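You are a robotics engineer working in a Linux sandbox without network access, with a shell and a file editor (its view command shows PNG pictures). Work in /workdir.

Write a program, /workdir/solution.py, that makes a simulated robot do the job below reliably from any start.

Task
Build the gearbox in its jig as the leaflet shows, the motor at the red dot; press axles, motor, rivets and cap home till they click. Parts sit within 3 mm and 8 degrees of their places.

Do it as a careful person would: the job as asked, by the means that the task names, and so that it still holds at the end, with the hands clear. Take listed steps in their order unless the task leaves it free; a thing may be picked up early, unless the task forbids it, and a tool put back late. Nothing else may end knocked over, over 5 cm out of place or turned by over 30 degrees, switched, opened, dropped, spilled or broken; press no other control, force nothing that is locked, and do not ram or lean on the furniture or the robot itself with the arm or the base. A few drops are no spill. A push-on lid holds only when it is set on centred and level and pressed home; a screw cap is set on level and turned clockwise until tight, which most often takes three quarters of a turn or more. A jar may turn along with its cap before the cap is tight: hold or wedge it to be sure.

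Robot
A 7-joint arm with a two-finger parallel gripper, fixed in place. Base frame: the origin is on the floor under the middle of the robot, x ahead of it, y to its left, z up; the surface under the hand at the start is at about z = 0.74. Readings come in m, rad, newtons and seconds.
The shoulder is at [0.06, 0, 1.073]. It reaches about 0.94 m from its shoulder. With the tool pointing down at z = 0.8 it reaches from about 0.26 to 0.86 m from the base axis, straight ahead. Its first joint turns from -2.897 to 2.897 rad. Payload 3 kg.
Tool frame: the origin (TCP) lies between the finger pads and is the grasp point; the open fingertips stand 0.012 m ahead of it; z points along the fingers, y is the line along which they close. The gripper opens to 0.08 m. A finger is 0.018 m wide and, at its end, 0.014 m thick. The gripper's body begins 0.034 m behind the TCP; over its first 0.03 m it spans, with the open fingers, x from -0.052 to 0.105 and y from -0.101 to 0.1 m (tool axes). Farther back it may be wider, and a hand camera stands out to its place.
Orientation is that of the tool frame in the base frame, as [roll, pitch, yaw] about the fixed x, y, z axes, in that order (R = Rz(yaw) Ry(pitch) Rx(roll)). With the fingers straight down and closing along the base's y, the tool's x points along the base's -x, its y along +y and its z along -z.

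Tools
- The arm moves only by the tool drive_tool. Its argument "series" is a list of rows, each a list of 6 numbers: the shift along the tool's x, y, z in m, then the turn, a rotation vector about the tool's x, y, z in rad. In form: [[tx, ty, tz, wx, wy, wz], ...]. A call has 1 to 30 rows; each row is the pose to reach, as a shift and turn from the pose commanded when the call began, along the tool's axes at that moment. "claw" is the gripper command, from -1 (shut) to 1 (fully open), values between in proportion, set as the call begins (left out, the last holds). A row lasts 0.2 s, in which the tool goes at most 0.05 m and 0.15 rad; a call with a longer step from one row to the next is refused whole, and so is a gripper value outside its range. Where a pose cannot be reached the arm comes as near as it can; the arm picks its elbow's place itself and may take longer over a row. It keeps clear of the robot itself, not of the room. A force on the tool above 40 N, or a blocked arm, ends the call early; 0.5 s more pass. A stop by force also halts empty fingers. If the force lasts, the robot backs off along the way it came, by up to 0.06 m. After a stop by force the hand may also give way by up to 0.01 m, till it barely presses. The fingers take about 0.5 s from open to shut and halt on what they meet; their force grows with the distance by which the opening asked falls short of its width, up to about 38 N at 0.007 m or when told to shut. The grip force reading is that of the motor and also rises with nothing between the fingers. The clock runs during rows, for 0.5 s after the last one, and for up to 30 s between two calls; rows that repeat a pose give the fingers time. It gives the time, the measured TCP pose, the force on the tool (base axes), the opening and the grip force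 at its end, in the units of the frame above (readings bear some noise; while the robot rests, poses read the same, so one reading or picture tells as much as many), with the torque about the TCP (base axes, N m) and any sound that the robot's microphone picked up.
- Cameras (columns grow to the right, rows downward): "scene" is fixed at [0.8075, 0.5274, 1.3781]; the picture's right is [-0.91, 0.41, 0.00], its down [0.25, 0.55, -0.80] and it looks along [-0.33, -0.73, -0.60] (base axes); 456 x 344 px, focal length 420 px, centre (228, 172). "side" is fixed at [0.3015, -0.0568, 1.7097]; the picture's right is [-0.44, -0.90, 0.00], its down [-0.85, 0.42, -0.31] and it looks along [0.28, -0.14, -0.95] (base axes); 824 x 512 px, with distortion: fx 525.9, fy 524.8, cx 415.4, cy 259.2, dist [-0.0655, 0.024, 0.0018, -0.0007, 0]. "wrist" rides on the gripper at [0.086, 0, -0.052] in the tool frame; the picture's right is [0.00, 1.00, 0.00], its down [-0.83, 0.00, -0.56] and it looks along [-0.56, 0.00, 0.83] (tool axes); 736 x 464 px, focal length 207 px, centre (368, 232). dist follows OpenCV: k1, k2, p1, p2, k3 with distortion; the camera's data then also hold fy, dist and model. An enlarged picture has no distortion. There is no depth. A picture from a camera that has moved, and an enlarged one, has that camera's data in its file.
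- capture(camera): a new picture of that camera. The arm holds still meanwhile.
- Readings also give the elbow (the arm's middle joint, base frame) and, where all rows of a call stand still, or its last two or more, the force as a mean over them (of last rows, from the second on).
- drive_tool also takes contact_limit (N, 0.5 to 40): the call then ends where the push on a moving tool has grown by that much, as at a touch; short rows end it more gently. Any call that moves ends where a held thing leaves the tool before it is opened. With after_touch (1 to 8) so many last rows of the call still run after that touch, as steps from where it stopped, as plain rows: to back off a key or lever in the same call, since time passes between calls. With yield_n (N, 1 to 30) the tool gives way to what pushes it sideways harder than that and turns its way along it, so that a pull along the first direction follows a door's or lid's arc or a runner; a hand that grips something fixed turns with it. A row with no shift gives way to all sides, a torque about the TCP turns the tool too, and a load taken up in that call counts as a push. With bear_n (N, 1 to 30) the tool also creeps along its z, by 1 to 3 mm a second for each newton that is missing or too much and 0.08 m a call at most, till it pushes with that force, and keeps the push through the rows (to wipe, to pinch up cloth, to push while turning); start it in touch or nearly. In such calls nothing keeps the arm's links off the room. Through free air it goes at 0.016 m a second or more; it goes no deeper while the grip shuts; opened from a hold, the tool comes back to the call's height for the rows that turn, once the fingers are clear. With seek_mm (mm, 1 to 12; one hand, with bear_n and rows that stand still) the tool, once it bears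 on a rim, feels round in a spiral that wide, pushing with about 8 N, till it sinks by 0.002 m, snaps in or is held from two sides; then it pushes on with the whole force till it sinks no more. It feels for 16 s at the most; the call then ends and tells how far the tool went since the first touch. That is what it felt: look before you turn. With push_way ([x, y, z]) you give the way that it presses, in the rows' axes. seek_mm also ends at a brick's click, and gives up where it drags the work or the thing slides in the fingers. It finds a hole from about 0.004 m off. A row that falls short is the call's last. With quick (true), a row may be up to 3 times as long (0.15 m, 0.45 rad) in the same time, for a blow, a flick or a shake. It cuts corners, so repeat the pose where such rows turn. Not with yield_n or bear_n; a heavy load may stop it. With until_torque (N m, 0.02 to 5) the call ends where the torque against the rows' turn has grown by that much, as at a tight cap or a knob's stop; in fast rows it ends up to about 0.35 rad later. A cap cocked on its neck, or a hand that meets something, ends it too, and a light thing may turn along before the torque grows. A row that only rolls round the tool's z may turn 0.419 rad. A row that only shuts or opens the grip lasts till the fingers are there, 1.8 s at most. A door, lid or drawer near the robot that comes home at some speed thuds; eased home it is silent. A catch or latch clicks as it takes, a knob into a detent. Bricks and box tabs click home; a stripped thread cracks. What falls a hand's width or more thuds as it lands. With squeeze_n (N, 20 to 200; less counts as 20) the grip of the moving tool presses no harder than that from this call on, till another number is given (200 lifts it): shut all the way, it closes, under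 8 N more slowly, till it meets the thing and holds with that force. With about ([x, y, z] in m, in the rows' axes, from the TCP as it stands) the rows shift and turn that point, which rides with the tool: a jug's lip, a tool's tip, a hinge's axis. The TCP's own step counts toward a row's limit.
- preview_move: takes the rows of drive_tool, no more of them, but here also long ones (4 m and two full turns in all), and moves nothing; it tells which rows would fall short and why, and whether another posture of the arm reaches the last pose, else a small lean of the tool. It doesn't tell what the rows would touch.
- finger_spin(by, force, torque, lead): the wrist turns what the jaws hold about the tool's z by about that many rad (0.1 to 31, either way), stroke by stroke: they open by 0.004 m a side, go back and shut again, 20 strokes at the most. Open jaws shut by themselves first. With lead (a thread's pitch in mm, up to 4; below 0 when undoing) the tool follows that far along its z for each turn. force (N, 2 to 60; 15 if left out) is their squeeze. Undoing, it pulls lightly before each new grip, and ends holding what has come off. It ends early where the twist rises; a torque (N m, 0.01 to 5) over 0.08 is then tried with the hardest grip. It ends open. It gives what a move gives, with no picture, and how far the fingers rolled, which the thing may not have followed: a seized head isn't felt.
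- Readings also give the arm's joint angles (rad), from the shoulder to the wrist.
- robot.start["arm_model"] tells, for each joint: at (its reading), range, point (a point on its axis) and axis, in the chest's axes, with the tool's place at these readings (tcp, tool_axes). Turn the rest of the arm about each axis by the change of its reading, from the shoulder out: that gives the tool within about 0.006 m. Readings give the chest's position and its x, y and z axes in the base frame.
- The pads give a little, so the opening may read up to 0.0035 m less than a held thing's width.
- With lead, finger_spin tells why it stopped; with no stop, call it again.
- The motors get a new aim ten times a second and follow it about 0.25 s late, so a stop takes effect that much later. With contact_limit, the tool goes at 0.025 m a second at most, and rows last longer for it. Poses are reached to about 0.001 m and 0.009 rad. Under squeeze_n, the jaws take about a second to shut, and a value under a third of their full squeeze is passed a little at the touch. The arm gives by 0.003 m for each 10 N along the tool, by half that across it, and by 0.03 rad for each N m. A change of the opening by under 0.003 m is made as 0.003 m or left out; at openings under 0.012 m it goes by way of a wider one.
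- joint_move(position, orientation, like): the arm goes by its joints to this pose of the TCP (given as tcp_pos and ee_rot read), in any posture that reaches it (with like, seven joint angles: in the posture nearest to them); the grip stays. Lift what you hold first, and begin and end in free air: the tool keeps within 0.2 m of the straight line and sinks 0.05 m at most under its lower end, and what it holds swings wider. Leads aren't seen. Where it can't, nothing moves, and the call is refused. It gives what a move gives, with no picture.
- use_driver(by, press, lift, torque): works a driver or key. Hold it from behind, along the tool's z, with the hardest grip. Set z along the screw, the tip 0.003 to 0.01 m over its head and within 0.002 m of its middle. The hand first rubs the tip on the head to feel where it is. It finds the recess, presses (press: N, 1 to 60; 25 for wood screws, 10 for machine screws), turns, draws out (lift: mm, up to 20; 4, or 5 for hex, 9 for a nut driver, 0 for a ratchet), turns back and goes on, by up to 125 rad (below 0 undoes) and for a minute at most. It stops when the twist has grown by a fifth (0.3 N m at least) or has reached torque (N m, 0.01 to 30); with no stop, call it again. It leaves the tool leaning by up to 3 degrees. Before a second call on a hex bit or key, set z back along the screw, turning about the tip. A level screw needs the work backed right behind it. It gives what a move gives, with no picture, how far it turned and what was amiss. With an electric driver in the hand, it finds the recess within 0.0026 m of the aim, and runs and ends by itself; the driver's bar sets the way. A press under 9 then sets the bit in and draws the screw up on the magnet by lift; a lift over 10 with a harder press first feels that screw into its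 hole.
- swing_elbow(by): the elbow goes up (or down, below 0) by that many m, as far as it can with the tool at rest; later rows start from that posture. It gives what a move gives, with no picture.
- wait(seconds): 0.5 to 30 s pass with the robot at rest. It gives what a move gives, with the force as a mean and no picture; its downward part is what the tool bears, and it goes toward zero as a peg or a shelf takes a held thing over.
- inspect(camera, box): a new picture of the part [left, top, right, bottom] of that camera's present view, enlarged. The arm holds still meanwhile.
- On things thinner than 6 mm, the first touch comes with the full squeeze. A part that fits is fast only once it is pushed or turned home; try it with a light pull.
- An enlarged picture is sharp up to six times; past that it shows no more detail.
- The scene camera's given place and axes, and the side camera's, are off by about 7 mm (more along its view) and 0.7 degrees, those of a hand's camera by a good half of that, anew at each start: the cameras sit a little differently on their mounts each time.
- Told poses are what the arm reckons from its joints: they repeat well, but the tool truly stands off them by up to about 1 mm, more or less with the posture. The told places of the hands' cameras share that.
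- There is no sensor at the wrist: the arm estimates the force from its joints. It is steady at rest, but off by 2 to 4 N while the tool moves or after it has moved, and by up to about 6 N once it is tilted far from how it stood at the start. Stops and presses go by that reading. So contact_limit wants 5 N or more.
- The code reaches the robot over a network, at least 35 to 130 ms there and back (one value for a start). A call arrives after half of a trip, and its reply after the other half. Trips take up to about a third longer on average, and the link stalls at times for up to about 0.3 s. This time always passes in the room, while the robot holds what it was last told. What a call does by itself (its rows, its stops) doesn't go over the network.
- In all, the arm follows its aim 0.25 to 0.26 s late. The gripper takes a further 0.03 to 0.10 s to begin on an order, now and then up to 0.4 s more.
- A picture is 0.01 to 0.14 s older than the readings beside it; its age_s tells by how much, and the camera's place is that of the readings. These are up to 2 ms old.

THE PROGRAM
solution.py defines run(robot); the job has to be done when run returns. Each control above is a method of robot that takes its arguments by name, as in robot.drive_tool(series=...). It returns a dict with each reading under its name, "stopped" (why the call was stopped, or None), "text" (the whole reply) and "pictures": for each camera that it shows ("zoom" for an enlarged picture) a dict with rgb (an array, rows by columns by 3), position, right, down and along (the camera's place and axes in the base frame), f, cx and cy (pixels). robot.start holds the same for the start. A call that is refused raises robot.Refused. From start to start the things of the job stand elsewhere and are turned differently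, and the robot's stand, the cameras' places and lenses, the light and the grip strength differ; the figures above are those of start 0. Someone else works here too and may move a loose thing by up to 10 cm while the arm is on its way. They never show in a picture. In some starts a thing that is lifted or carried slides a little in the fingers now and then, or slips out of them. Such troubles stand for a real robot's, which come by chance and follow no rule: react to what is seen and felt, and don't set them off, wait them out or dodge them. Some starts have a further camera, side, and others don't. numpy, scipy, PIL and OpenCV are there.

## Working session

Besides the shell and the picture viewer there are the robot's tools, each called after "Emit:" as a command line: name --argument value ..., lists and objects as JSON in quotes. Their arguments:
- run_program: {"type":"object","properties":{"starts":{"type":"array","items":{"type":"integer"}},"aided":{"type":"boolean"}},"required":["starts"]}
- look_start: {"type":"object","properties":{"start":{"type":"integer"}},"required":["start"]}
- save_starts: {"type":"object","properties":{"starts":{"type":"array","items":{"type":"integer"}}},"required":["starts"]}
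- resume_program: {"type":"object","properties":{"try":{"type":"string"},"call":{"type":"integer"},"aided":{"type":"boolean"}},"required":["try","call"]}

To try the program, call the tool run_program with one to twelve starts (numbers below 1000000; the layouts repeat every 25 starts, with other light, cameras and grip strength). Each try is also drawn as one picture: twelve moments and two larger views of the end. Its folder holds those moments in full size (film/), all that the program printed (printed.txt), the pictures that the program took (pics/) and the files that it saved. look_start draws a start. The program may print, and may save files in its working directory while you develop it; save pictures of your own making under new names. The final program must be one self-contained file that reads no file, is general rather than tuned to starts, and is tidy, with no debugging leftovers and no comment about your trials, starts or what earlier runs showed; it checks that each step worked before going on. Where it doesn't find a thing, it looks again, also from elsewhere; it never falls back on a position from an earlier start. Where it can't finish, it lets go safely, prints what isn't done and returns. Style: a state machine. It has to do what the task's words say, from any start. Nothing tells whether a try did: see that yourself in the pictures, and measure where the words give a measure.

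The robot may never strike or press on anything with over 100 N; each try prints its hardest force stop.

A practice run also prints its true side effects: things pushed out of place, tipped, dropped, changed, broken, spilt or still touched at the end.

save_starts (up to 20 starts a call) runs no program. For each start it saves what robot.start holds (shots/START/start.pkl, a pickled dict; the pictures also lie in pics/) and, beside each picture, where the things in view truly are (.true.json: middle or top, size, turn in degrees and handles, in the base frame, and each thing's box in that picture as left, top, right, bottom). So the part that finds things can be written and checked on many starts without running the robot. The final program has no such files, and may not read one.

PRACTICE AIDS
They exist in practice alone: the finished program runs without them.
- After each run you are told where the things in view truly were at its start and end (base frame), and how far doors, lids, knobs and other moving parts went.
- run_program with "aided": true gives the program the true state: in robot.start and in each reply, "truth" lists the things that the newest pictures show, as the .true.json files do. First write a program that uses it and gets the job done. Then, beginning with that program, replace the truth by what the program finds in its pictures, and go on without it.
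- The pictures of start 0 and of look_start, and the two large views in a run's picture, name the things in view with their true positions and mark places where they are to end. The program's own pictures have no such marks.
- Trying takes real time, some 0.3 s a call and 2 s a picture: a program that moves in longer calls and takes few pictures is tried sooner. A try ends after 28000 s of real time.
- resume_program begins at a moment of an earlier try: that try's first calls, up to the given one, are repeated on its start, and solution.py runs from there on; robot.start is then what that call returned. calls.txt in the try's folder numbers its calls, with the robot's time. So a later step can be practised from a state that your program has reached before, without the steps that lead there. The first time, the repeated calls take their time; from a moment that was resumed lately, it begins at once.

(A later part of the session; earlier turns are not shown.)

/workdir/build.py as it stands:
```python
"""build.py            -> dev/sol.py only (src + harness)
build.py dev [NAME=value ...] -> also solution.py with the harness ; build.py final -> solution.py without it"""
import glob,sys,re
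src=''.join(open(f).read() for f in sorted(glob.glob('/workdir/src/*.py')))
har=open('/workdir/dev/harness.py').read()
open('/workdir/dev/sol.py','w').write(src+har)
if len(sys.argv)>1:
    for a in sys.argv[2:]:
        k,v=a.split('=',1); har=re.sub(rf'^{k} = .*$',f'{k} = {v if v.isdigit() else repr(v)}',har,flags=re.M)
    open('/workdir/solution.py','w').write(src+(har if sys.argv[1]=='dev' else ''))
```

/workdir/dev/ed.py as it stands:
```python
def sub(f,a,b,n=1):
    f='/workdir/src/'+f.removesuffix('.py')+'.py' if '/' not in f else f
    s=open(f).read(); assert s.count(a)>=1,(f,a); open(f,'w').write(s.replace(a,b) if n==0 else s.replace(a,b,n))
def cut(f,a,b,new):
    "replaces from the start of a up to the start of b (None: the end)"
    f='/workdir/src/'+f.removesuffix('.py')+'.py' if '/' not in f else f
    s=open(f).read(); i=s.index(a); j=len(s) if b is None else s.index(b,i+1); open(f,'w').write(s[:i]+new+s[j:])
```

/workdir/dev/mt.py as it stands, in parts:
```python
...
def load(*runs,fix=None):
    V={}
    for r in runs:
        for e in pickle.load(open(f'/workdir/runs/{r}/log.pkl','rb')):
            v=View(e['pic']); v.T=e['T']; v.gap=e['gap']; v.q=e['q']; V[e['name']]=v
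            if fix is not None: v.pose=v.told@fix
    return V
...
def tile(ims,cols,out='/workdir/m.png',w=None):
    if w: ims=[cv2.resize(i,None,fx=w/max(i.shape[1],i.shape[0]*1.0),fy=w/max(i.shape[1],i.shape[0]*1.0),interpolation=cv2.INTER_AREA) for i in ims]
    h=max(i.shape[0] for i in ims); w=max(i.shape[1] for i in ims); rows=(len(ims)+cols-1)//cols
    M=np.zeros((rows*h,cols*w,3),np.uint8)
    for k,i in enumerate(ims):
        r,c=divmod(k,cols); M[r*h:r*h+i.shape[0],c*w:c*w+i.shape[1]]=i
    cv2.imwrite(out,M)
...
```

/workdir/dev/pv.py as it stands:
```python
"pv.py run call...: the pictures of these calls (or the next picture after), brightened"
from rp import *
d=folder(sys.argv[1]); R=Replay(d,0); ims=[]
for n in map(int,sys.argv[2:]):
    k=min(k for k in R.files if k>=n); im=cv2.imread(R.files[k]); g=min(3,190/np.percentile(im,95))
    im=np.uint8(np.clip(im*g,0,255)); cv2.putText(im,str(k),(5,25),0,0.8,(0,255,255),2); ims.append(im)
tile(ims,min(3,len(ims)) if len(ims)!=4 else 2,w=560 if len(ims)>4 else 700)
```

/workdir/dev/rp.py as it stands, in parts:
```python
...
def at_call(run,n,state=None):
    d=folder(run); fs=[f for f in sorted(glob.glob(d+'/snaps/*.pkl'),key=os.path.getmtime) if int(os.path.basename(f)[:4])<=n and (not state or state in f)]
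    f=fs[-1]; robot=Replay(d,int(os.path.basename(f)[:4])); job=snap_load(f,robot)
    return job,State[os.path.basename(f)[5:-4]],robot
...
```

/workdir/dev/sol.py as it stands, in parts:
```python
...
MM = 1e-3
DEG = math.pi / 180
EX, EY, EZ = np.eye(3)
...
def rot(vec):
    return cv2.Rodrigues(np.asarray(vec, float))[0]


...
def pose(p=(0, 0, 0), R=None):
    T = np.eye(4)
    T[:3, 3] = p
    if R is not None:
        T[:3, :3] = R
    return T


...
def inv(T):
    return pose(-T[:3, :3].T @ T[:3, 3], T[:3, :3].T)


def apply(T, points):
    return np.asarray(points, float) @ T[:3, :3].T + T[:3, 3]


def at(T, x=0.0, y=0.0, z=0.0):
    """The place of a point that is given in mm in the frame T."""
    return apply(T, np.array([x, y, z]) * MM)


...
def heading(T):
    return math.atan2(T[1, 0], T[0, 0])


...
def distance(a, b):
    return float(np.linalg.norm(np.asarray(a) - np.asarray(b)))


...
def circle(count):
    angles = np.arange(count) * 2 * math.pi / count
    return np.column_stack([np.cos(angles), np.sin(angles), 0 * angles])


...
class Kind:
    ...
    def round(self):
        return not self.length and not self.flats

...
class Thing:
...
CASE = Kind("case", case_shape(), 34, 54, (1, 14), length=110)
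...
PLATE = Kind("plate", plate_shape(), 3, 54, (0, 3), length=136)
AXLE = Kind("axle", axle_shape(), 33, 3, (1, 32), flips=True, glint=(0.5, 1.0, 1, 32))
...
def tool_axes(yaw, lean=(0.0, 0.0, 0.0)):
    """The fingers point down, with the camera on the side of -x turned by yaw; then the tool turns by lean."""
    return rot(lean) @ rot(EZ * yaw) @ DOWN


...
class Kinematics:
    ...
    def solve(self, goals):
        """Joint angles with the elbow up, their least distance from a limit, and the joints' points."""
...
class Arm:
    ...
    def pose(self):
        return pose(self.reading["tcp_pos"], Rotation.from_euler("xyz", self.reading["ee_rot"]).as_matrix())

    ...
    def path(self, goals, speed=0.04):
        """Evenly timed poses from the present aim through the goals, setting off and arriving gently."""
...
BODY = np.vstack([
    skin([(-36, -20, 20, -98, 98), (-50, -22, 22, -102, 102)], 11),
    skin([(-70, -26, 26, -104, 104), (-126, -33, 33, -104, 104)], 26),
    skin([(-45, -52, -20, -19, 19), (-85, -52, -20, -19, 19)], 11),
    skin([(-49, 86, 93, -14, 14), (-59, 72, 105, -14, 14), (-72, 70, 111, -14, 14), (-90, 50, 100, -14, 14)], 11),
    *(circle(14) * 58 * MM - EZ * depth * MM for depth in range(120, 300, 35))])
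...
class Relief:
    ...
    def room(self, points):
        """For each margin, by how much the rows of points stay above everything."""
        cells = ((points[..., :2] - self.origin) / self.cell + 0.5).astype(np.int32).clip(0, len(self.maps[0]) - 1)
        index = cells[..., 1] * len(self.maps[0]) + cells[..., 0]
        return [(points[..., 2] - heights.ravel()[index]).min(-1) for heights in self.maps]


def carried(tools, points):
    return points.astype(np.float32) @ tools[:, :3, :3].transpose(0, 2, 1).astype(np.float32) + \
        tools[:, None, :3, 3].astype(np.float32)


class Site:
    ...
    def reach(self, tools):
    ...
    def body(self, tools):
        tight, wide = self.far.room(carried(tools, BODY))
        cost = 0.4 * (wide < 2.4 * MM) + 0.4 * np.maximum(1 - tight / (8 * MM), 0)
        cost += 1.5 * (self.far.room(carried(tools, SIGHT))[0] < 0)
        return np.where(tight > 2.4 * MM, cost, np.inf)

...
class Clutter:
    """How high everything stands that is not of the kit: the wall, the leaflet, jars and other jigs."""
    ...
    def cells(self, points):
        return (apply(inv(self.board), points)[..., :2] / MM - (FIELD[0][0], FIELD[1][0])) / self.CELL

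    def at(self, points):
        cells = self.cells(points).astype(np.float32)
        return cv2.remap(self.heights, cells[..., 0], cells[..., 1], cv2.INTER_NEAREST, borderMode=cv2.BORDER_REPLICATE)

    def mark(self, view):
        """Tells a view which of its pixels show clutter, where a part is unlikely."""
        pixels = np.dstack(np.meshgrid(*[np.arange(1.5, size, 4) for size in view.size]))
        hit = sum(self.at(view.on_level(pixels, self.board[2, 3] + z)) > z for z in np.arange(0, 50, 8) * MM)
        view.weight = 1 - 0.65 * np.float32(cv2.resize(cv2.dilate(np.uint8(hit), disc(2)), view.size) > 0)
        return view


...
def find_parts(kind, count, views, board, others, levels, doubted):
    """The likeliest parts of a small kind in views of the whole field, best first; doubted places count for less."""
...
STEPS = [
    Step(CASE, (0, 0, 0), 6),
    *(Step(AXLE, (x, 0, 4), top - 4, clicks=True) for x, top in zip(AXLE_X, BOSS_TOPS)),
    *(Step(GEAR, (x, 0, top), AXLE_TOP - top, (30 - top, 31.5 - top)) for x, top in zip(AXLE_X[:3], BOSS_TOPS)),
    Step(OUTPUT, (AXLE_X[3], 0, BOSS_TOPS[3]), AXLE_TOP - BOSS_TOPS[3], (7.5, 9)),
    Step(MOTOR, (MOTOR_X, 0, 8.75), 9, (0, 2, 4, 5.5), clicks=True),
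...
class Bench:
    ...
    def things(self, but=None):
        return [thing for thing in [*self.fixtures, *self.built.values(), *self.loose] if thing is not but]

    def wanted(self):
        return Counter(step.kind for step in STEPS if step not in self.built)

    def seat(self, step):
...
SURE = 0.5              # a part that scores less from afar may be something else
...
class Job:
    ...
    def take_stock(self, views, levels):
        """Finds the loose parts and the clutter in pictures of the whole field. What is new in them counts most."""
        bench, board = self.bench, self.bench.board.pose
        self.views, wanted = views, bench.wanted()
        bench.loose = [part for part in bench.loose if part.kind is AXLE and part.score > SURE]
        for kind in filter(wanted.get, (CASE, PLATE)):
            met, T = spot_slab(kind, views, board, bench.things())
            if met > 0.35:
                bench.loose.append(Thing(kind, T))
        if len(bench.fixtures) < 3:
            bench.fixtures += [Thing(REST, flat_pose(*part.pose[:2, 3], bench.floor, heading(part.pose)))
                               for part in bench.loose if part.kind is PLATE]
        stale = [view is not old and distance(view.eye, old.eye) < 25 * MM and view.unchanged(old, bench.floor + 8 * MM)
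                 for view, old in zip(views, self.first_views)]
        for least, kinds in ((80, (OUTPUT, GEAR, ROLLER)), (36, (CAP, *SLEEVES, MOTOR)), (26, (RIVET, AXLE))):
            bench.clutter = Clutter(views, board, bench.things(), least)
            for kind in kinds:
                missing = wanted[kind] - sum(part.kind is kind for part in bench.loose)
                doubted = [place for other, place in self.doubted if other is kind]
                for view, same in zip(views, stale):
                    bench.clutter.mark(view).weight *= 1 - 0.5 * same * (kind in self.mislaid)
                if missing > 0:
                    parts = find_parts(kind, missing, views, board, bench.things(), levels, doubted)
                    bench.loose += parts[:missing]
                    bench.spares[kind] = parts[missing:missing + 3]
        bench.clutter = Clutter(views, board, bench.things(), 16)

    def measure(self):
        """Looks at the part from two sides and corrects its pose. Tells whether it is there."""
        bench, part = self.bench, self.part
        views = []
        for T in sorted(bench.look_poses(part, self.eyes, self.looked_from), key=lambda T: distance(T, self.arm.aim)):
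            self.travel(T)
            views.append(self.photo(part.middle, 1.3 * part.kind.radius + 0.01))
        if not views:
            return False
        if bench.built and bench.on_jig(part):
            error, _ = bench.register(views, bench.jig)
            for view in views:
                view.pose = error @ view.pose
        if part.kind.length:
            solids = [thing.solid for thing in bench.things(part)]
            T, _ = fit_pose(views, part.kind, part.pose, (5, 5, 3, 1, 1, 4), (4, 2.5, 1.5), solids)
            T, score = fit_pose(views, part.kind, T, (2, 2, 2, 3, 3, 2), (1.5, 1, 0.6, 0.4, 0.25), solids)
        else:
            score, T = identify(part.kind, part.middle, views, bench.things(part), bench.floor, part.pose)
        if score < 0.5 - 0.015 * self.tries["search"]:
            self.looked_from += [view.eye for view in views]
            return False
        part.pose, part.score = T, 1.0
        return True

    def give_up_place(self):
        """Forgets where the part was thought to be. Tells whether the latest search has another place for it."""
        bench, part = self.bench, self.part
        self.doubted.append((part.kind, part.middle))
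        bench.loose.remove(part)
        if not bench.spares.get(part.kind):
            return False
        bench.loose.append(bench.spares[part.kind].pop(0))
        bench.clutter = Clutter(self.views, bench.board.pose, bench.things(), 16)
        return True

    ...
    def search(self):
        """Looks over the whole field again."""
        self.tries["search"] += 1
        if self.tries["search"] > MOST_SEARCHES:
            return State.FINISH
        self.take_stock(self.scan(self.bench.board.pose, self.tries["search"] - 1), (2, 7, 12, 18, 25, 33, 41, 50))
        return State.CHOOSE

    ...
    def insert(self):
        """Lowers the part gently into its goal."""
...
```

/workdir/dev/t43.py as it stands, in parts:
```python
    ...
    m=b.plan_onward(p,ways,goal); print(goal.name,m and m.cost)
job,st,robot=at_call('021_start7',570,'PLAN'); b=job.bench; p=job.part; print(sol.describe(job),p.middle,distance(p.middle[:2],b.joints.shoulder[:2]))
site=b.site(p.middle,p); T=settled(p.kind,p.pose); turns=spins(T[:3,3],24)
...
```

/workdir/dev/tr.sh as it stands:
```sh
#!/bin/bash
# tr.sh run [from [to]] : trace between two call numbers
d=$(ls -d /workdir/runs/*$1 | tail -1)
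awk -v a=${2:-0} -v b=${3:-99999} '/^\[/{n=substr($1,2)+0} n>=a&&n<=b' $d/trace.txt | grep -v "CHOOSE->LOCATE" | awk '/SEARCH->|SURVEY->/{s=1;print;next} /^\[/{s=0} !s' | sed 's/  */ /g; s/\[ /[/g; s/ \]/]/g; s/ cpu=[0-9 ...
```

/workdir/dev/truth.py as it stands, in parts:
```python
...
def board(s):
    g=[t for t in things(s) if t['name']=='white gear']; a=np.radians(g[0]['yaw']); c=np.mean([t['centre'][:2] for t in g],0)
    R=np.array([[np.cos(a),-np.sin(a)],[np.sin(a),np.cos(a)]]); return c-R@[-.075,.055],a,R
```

```bash
cd /workdir && dev/tr.sh 021_start10 670 760 | cut -c1-420; python - <<'EOF'
import json
j=json.load(open('/workdir/shots/10/pics/000_scene.true.json'))
print(str(j)[:1500])
EOF
```

```text
[671] LOCATE->PLAN rivet b=[-229.56 76.25 5.15] t88 t=1350
 identify rivet score=0.77 d=[0.02 0.12 0.] tilt=88
[675] PLAN->PICK rivet b=[-229.56 76.25 5.15] t88 goal=aside cost=12.2 w=15.5 rough=True tilt 38->38 lift=5.9 mid=[-5.57 0.95 9.73] t=1350
[675] PICK->LOCATE rivet b=[-229.56 76.25 5.15] t88 gap=21.7 t=1362
 fit rivet met=0.73 d=[-2.69 0.3 0.02] r=[0. -0. -0.28]
[677] LOCATE->SEARCH rivet b=[-229.56 76.25 5.15] t88 t=1362
[677] SEARCH->CHOOSE rivet b=[-229.56 76.25 5.15] t88 roller[-59 -161 6].97; cap[139 0 8].99; rivet[-61 -91 6].65; rivet[96 3 9].61; rivet[-445 70 59].29 fix=[-0.98 6.7 -0.32][-0.1 -0.12 -0.28] t=1390
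[696] LOCATE->PLAN rivet b=[-445.79 71.61 60.69] t89 t=1403
 identify rivet score=0.49 d=[0.64 1.34 1.89] tilt=89
[700] PLAN->PICK rivet b=[-445.79 71.61 60.69] t89 goal=lying cost=8.3 w=16.0 rough=False tilt 20->20 lift=5.2 mid=[7.25 -0. 8.43] t=1403
[700] PICK->CARRY rivet b=[-445.79 71.61 60.69] t89 gap=14.5 t=1414
 fit rivet met=0.49 d=[-0.61 -1.14 -0.04] r=[0.01 0.06 -0.45]
[706] CARRY->SEARCH rivet b=[-445.79 71.61 60.69] t89 t=1429
 #707 [] row 14: the force on the tool p=[340.6 410.8 783.6] F=[-0. 1. -4.] 
 #710 joint_move None q=[0.57 0.15 0.05 2.19 -0.01 0.8 -0.]
 #711 [] row 17: the held thing left t p=[342.1 411.8 766.] F=[-1. 0. -0.] 
[712] SEARCH->CHOOSE rivet b=[-445.79 71.61 60.69] t89 roller[-58 -162 6].93; cap[139 -2 11].99; rivet[-60 -91 6].58; rivet[-285 -215 15].35; rivet[97 2 10].31 fix=[-0.98 6.7 -0.32][-0.1 -0.12 -0.28] 
[730] LOCATE->PLAN rivet b=[-281.07 -214.2 16.69] t118 t=1468
 identify rivet score=0.51 d=[3.18 -2.72 1.63] tilt=118
[734] PLAN->PICK rivet b=[-281.07 -214.2 16.69] t118 goal=lying cost=8.6 w=9.5 rough=False tilt 16->12 lift=5.2 mid=[3.89 0. 8.52] t=1468
[734] PICK->LOCATE rivet b=[-281.07 -214.2 16.69] t118 gap=15.9 t=1479
 fit rivet met=0.47 d=[-0.75 0.08 0.02] r=[0.03 0.11 2.3]
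 #738 ['contact_limit=8.0'] row 4: the force on the tool p=[356.8 438.5 780.5] F=[-0. -2. 1.] 
[739] LOCATE->PLAN rivet b=[-281.87 -213.05 13.89] t27 t=1484
 identify rivet score=0.51 d=[0.24 1.38 -2.8] tilt=27
[743] PLAN->PICK rivet b=[-281.87 -213.05 13.89] t27 goal=seat cost=1.9 w=9.5 rough=False tilt 12->15 lift=4.0 mid=[-5.86 0. 12.25] t=1484
[743] PICK->LOCATE rivet b=[-281.87 -213.05 13.89] t27 gap=15.9 t=1495
 fit rivet met=0.45 d=[-0.03 0.17 -0.] r=[0.03 -0.05 0.36]
 #747 ['contact_limit=8.0'] row 4: the force on the tool p=[358.2 431.2 782.2] F=[-0. -1. 1.] 
[748] LOCATE->PLAN rivet b=[-283. -214.51 16.2] t21 t=1501
 identify rivet score=0.53 d=[-1.83 -0.24 2.31] tilt=21
[752] PLAN->PICK rivet b=[-283. -214.51 16.2] t21 goal=seat cost=1.6 w=9.5 rough=False tilt 4->25 lift=2.0 mid=[-5.85 -0. 13.18] t=1501
[752] PICK->LOCATE rivet b=[-283. -214.51 16.2] t21 gap=15.9 t=1508
 fit rivet met=0.45 d=[-2.61 -0.98 -0.07] r=[-0.03 0.03 -0.18]
[754] LOCATE->PLAN rivet b=[-282.67 -214.03 15.88] t26 t=1515
 identify rivet score=0.54 d=[0.56 0.11 -0.32] tilt=26
[758] PLAN->PICK rivet b=[-282.67 -214.03 15.88] t26 goal=seat cost=1.9 w=9.5 rough=False tilt 4->30 lift=4.0 mid=[-4.56 -0. 11.86] t=1515
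[758] PICK->LOCATE rivet b=[-282.67 -214.03 15.88] t26 gap=15.9 t=1528
 fit rivet met=0.44 d=[-1.06 1.99 -0.08] r=[-0.07 -0.04 -0.1]
 #762 ['contact_limit=8.0'] row 4: the force on the tool p=[351.9 438.1 781.9] F=[-2. -1. -0.] 
{'time_s': 0.0, 'things': [{'name': 'grey gear case', 'centre': [0.9, 0.278, 0.757], 'size': [0.136, 0.054, 0.034], 'yaw': 50.0, 'tilt': 0, 'foot_top_z': [0.74, 0.774], 'box': [190, 109, 242, 128]}, {'name': 'white gear', 'centre': [0.656, 0.511, 0.758], 'size': [0.035, 0.035, 0.008], 'yaw': -45.0, 'tilt': 0, 'foot_top_z': [0.754, 0.761], 'box': [122, 175, 140, 187]}, {'name': 'white gear', 'centre': [0.691, 0.476, 0.758], 'size': [0.035, 0.035, 0.008], 'yaw': -45.0, 'tilt': 0, 'foot_top_z': [0.754, 0.761], 'box': [137, 163, 154, 174]}, {'name': 'white gear', 'centre': [0.727, 0.44, 0.758], 'size': [0.035, 0.035, 0.008], 'yaw': -45.0, 'tilt': 0, 'foot_top_z': [0.754, 0.761], 'box': [152, 152, 168, 163]}, {'name': 'orange output gear', 'centre': [0.745, 0.355, 0.762], 'size': [0.035, 0.035, 0.033], 'yaw': 40.0, 'tilt': 0, 'foot_top_z': [0.746, 0.779], 'box': [187, 140, 203, 156]}, {'name': 'long red sleeve', 'centre': [0.56, 0.538, 0.748], 'size': [0.009, 0.009, 0.016], 'yaw': 144.0, 'tilt': 0, 'foot_top_z': [0.74, 0.756], 'box': [117, 210, 123, 219]}, {'name': 'middle yellow sleeve', 'centre': [0.495, 0.197, 0.746], 'size': [0.009, 0.009, 0.012], 'yaw': 33.0, 'tilt': 0, 'foot_top_z': [0.74, 0.752], 'box': [289, 209, 294, 216]}, {'name': 'short blue sleeve', 'centre': [0.502, 0.372, 0.744], 'size': [0.009, 0.009, 0.008], 'yaw': 133.0, 'tilt': 0, 'foot_top_z': [0.74, 0.748], 'box': [204, 220, 209, 227]}, {'name': 'blue top plate', 'centre': [0.655, 0.181, 0.75], 'size': [0.136,
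```

```bash
cd /workdir/dev && python pv.py 021_start10 698 700 702 708
```

```text
(no output)
```

View /workdir/m.png

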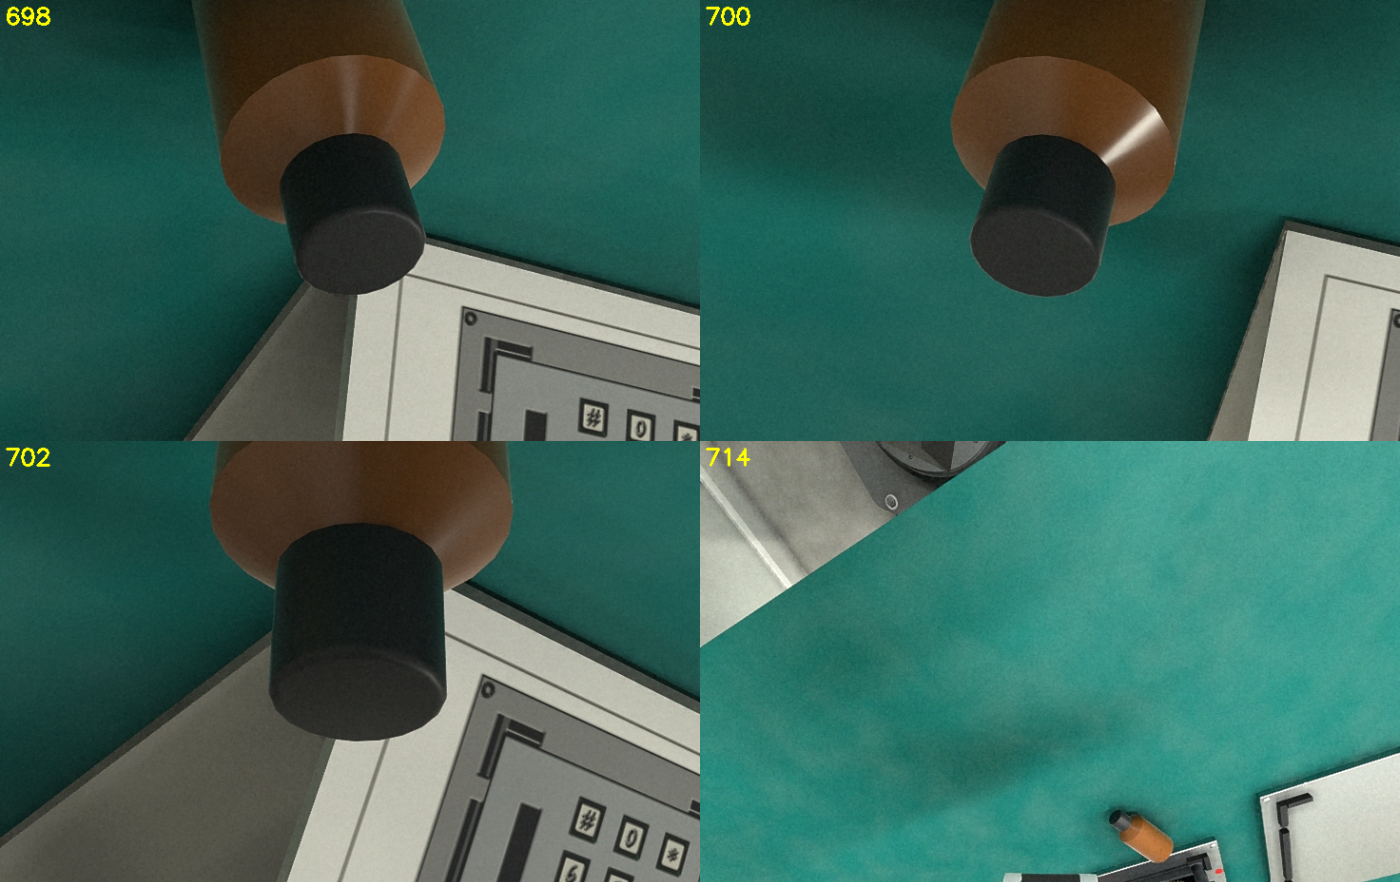

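```bash
cd /workdir && grep -h "LOCATE->PLAN axle b=\[-4" runs/02*/trace.txt | cut -c1-90 | awk 'NR%3==0' | head -20; python - <<'EOF'
import re,glob,collections,numpy as np
S=collections.defaultdict(list)
for f in sorted(glob.glob('/workdir/runs/021*/trace.txt')):
    L=open(f).read().split('\n')
    for i,l in enumerate(L):
        m=re.match(r'\[(\d+)\] (LOCATE|VERIFY)->(\w+) (.*) b=\[\s*(\S+)\s+(\S+)\s+(\S+?)\s*\] t(\d+)',l)
        if m:
            for k in L[i+1:i+6]:
                if k.startswith('['): break
                s=re.search(r'identify .* score=(\S+)',k)
                if s and 0.4<float(s[1])<0.6: S[m[4]].append(f"{f.split('/')[-2][9:]}:{m[1]} {s[1]} ({float(m[5]):.0f},{float(m[6]):.0f},{float(m[7]):.0f})t{m[8]}")
for k,v in S.items(): print(k,len(v),'; '.join(v[:70]))
EOF
```

```text
[365] LOCATE->PLAN axle b=[-423.67 -180.72    7.01] t90 q3=-0.12 cpu=1.9 t=782
[409] LOCATE->PLAN axle b=[-406.99 -108.18    8.12] t91 q3=0.07 cpu=1.6 t=887
[440] LOCATE->PLAN axle b=[-428.99 -182.43    9.33] t93 q3=0.58 cpu=1.4 t=830
[490] LOCATE->PLAN axle b=[-442.85 -191.26   24.01] t104 q3=0.30 cpu=2.0 t=948
[472] LOCATE->PLAN axle b=[-427.1  -179.74    5.45] t90 q3=-0.00 cpu=1.6 t=886
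[499] LOCATE->PLAN axle b=[-423.62 -182.17    8.83] t83 q3=-0.02 cpu=1.5 t=943
axle 45 10:233 0.59 (-17,-59,23)t0; 10:301 0.51 (-304,-100,29)t4; 3:256 0.45 (-424,-18,8)t90; 3:290 0.50 (46,-124,11)t90; 3:297 0.43 (46,-124,11)t90; 3:356 0.59 (-423,-181,7)t94; 3:371 0.59 (-424,-181,7)t91; 3:380 0.58 (-424,-181,7)t93; 3:409 0.45 (-407,-108,8)t91; 3:416 0.41 (-407,-108,8)t91; 3:425 0.47 (32,-135,5)t96; 4:147 0.59 (-18,-58,23)t0; 4:350 0.41 (-305,-100,29)t0; 4:372 0.55 (174,-175,7)t91; 4:412 0.41 (-411,-109,-0)t90; 4:416 0.44 (-409,-33,9)t90; 4:420 0.53 (-424,-183,9)t84; 4:431 0.53 (-428,-181,8)t80; 4:440 0.52 (-429,-182,9)t93; 4:446 0.53 (-424,-182,9)t85; 4:479 0.48 (-453,-185,13)t85; 4:490 0.46 (-443,-191,24)t104; 4:496 0.51 (-429,-186,15)t89; 4:503 0.50 (-423,-182,9)t88; 4:532 0.52 (129,-197,0)t90; 4:536 0.49 (138,-196,1)t90; 4:540 0.55 (138,-196,-1)t90; 4:544 0.49 (138,-195,1)t90; 4:548 0.57 (138,-196,1)t86; 4:552 0.48 (138,-195,1)t90; 6:352 0.45 (-305,-100,28)t0; 6:472 0.54 (-427,-180,5)t90; 6:481 0.53 (-424,-182,9)t82; 6:490 0.54 (-424,-182,9)t84; 6:499 0.53 (-424,-182,9)t83; 6:532 0.43 (-422,-98,-2)t90; 6:543 0.59 (141,-112,6)t76; 7:67 0.57 (-90,-58,23)t0; 7:89 0.57 (-54,-59,23)t0; 7:531 0.51 (-281,-101,29)t2; 8:554 0.47 (-308,-118,13)t49; 8:558 0.48 (-308,-118,13)t51; 8:562 0.51 (-308,-118,13)t57; 8:631 0.59 (137,-135,4)t71; 9:200 0.59 (-18,-58,23)t0
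motor 9 10:410 0.58 (-125,-2,26)t0; 3:22 0.48 (-216,-87,16)t90; 3:26 0.41 (-317,37,28)t180; 3:68 0.52 (-214,-89,16)t88; 3:73 0.50 (-214,-90,16)t88; 3:79 0.50 (-214,-89,17)t92; 4:281 0.59 (-125,-1,27)t0; 8:30 0.57 (-196,-99,16)t90; 8:34 0.56 (-196,-100,16)t90
rivet 7 10:696 0.49 (-446,72,61)t89; 10:730 0.51 (-281,-214,17)t118; 10:739 0.51 (-282,-213,14)t27; 10:748 0.53 (-283,-215,16)t21; 10:754 0.54 (-283,-214,16)t26; 6:26 0.58 (123,70,10)t8; 9:829 0.43 (-446,67,61)t90
yellow sleeve 1 7:495 0.46 (-281,-100,35)t0
```

```bash
cd /workdir && cat > /tmp/e.py <<'EOF'
import sys; sys.path.insert(0,'/workdir/dev')
from ed import *
sub('j_job','''        bench.loose = [part for part in bench.loose if part.kind is AXLE and part.score > SURE]
        for kind in filter(wanted.get, (CASE, PLATE)):
''','''        bench.loose = [part for part in bench.loose if part.score > SURE]
        missing = bench.missing()
        for kind in filter(missing.get, (CASE, PLATE)):
''')
sub('j_job','''        self.views, wanted = views, bench.wanted()
''','''        self.views = views
''')
cut('j_job','''            bench.clutter = Clutter(views, board, bench.things(), least)''','''        bench.clutter = Clutter(views, board, bench.things(), 16)''','''            bench.clutter = Clutter(views, board, bench.things(), least)
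            for kind in filter(missing.get, kinds):
                for view, same in zip(views, stale):
                    bench.clutter.mark(view).weight *= 1 - 0.75 * same * (kind in self.mislaid)
                doubted = [place for other, place in self.doubted if other is kind]
                parts = find_parts(kind, missing[kind], views, board, bench.things(), levels, doubted)
                parts = [part for part in parts if bench.carries(part, 10 * MM)]
                bench.loose += parts[:missing[kind]]
                bench.spares[kind] = parts[missing[kind]:][:3]
''')
sub('j_job','''        if score < 0.5 - 0.015 * self.tries["search"]:
            self.looked_from''','''        found = Thing(part.kind, T, score)
        if score < self.least_score(found) or not bench.carries(found, 4 * MM, part):
            self.looked_from''')
sub('j_job','''    def give_up_place(self):''','''    def least_score(self, found):
        """How well the part must match to be believed: less where it is known to be, more where edges mimic it."""
        if found.kind is AXLE and self.bench.clutter.near(found.middle):
            return 0.65
        if self.part.score == 1 and distance(found.middle, self.part.middle) < 4 * MM:
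            return 0.33
        return (0.42 if found.kind.glint else 0.5) - 0.03 * max(self.tries["search"] - 3, 0)

    def give_up_place(self):''')
sub('i_bench','''    def wanted(self):
        return Counter(step.kind for step in STEPS if step not in self.built)
''','''    def missing(self):
        """How many parts of each kind are nowhere to be seen."""
        return Counter(step.kind for step in STEPS if step not in self.built) - Counter(part.kind for part in self.loose)

    def carries(self, part, slack, but=None):
        """Whether the bench or a known thing lies close under a part."""
        corners = np.vstack(part.blocks)
        low, high = corners.min(0) - slack, corners.max(0) + slack
        blocks = [block for thing in self.things(but) for block in thing.blocks]
        return low[2] < self.floor or any((block.max(0) > low).all() and (block.min(0) < high).all() for block in blocks)
''')
sub('h_find','''    def mark(self, view):''','''    def near(self, point):
        return self.at(point + circle(12)[None] * 12 * MM).any()

    def mark(self, view):''')
EOF
python /tmp/e.py && python build.py && cd dev && timeout 500 python t43.py 2>&1 | tail -20; cd ..; dev/tr.sh 021_start4 528 560 | cut -c1-300
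```

```text
rivet b=[-328.428 -244.725    7.946] t180
368 [(np.float64(0.2), 0), (np.float64(0.3), 0), (np.float64(0.3), 0), (np.float64(0.3), 0), (np.float64(0.3), 0)] [-34, -30, -25, -20, -16, -12, -8, -4, 0, 4, 8, 12, 16, 20, 25, 30, 34, 38, 42, 45, 48, 50, 52]
seat None
holder None
holder None
lying 15.112999859281619
lying 12.791433001107569
blue sleeve b=[192.019  96.121   4.509] t0 [ 0.817 -0.42   0.744] 0.8655140374294774
25152 2218 0 13152 0 974
best room []
[532] LOCATE->PLAN axle b=[128.78 -196.58 0.27] t90 t=1052
 identify axle score=0.52 d=[2.27 -3.33 -4.59] tilt=90
[536] PLAN->CHOOSE axle b=[128.78 -196.58 0.27] t90 t=1052
[536] LOCATE->PLAN axle b=[137.55 -195.78 0.51] t90 t=1087
 identify axle score=0.49 d=[6.78 -5.63 0.23] tilt=90
[540] PLAN->CHOOSE axle b=[137.55 -195.78 0.51] t90 t=1087
[540] LOCATE->PLAN axle b=[137.6 -196.36 -0.73] t90 t=1121
 identify axle score=0.55 d=[-0.37 -0.44 -1.24] tilt=90
[544] PLAN->CHOOSE axle b=[137.6 -196.36 -0.73] t90 t=1121
[544] LOCATE->PLAN axle b=[138.18 -195.47 1.02] t90 t=1156
 identify axle score=0.49 d=[1.04 0.22 1.75] tilt=90
[548] PLAN->CHOOSE axle b=[138.18 -195.47 1.02] t90 t=1156
[548] LOCATE->CHOOSE axle b=[138.18 -195.47 1.02] t90 t=1156
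[548] LOCATE->PLAN axle b=[137.64 -195.56 1.16] t86 t=1190
 identify axle score=0.57 d=[-11.77 8.84 -4.86] tilt=86
[552] PLAN->CHOOSE axle b=[137.64 -195.56 1.16] t86 t=1190
[552] LOCATE->PLAN axle b=[138.26 -195.39 1.07] t90 t=1224
 identify axle score=0.48 d=[0.56 -0.32 -0.09] tilt=90
[556] PLAN->CHOOSE axle b=[138.26 -195.39 1.07] t90 t=1224
[556] LOCATE->FINISH axle b=[138.26 -195.39 1.07] t90 t=1224
[556] FINISH->DONE axle b=[138.26 -195.39 1.07] t90 t=1266
```

```bash
cd /workdir && grep -E "(PLAN->PICK|PICK->).* axle .* t(4|5|6|7|8|9|1[0-9])[0-9] " runs/02*/trace.txt | grep -v "b=\[-4" | cut -c6-220 | head -20; cd dev; sed -i "s/^job,st,robot=at_call('021_start7',570,'PLAN'); b=job.bench;/job,st,robot=at_call('021_start7',570,'PLAN'); b=job.bench; b.clutter=Clutter(job.views,b.board.pose,b.things(),16); m=b.plan(job.part,job.step,job.tries); print(m and (m.goal.name,m.cost));/" t43.py; python t43.py | tail -4; grep -c "left the tool" ../runs/02*/trace.txt; grep -c "PICK->CARRY" ../runs/02*/trace.txt
```

```text
021_start3/trace.txt:[294] PLAN->PICK axle b=[  45.7  -124.23   11.04] t90 goal=aside cost=12.2 w=28.4 rough=True tilt 15->15 lift=11.5 mid=[-6. -0. 11.] q3=-0.03 cpu=17.6 t=589
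021_start3/trace.txt:[294] PICK->LOCATE axle b=[  45.7  -124.23   11.04] t90 gap=34.8 q3=0.31 cpu=0.1 t=615
None
blue sleeve b=[192.019  96.121   4.509] t0 [ 0.817 -0.42   0.744] 0.8655140374294774
25152 2218 89 13152 0 974
best room [-1. -1. -1. -1. -1.]
../runs/020_start0/trace.txt:0
../runs/020_start1/trace.txt:0
../runs/020_start11/trace.txt:0
../runs/020_start2/trace.txt:0
../runs/020_start5/trace.txt:0
../runs/020_start8/trace.txt:0
../runs/021_start1/trace.txt:0
../runs/021_start10/trace.txt:0
../runs/021_start11/trace.txt:0
../runs/021_start12/trace.txt:0
../runs/021_start13/trace.txt:0
../runs/021_start14/trace.txt:0
../runs/021_start3/trace.txt:0
../runs/021_start4/trace.txt:0
../runs/021_start6/trace.txt:0
../runs/021_start7/trace.txt:0
../runs/021_start8/trace.txt:0
../runs/021_start9/trace.txt:0
../runs/022_start4/trace.txt:0
../runs/020_start0/trace.txt:26
../runs/020_start1/trace.txt:5
../runs/020_start11/trace.txt:12
../runs/020_start2/trace.txt:27
../runs/020_start5/trace.txt:20
../runs/020_start8/trace.txt:9
../runs/021_start1/trace.txt:11
../runs/021_start10/trace.txt:32
../runs/021_start11/trace.txt:2
../runs/021_start12/trace.txt:2
../runs/021_start13/trace.txt:1
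../runs/021_start14/trace.txt:1
../runs/021_start3/trace.txt:7
../runs/021_start4/trace.txt:15
../runs/021_start6/trace.txt:16
../runs/021_start7/trace.txt:21
../runs/021_start8/trace.txt:17
../runs/021_start9/trace.txt:39
../runs/022_start4/trace.txt:0
```

```bash
cd /workdir/dev && cat > t49.py <<'EOF'
from rp import *
job,st,robot=at_call('021_start7',570,'PLAN'); b=job.bench; b.clutter=Clutter(job.views,b.board.pose,b.things(),16); p=job.part
B=inv(b.board.pose); print('shoulder in board',apply(B,b.joints.shoulder)/MM)
site=b.site(p.middle,p)
rows=[]
for yaw in range(0,360,15):
  for tx in range(-50,51,5):
    for ty in range(-50,51,5):
        if math.hypot(tx,ty)>55: continue
        R=tool_axes(yaw*DEG+heading(b.board.pose))@rot(EY*ty*DEG)@rot(EX*tx*DEG); rows.append((yaw,tx,ty,pose(p.middle+EZ*0.004-R[:,2]*0.007,R)))
A=np.array([r[3] for r in rows]); q,room,pts=b.joints.solve(A); bd=site.body(A); rc=site.reach(A)
print(len(A),(room>0.06).sum(),(room>0).sum(),np.isfinite(bd).sum(),np.isfinite(rc).sum())
ok=np.isfinite(bd)&(room>0.0)
for i in np.where(ok)[0]:
    if abs(rows[i][1])<=20: print(rows[i][:3],round(room[i],2),round(bd[i],1),rc[i].round(1),end='; ')
print()
for ty in (0,20,30,40):
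  print(ty,[(r[0],round(room[i],2),round(float(site.far.room(carried(A[i:i+1],BODY))[0][0])/MM)) for i,r in enumerate(rows) if r[1]==0 and r[2]==ty and room[i]>-1])
  print(-ty,[(r[0],round(room[i],2),round(float(site.far.room(carried(A[i:i+1],BODY))[0][0])/MM)) for i,r in enumerate(rows) if r[1]==0 and r[2]==-ty and room[i]>-1])
h=b.clutter.heights; im=cv2.applyColorMap(np.uint8(np.clip(h/0.15,0,1)*255),cv2.COLORMAP_JET); c=b.clutter.cells(p.middle); cv2.circle(im,tuple(map(int,c)),1,(255,255,255),-1)
im=cv2.resize(im[::-1][:100,130:],None,fx=6,fy=6,interpolation=0)
tile([im,cv2.imread('/workdir/shots/7/pics/000_scene.png'),job.first_views[4].rgb[:,:,::-1].copy()],3,w=600)
EOF
python t49.py
```

```text
shoulder in board [-227.446 -660.968  333.763]
8952 1372 1478 23 1368

0 []
0 []
20 []
-20 []
30 [(210, np.float64(0.06), -89), (225, np.float64(0.24), -349), (240, np.float64(0.29), -364), (255, np.float64(0.03), -364), (270, np.float64(-0.22), -364)]
-30 [(30, np.float64(0.06), -89), (45, np.float64(0.24), -349), (60, np.float64(0.29), -364), (75, np.float64(0.25), -364), (90, np.float64(0.1), -364)]
40 [(210, np.float64(0.26), -85), (225, np.float64(0.36), -346), (240, np.float64(0.38), -371), (255, np.float64(-0.24), -371), (270, np.float64(0.13), -371), (285, np.float64(-0.01), -371)]
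-40 [(30, np.float64(0.26), -85), (45, np.float64(0.36), -346), (60, np.float64(0.38), -371), (75, np.float64(0.37), -371), (90, np.float64(0.28), -371), (105, np.float64(-0.01), -371)]
```

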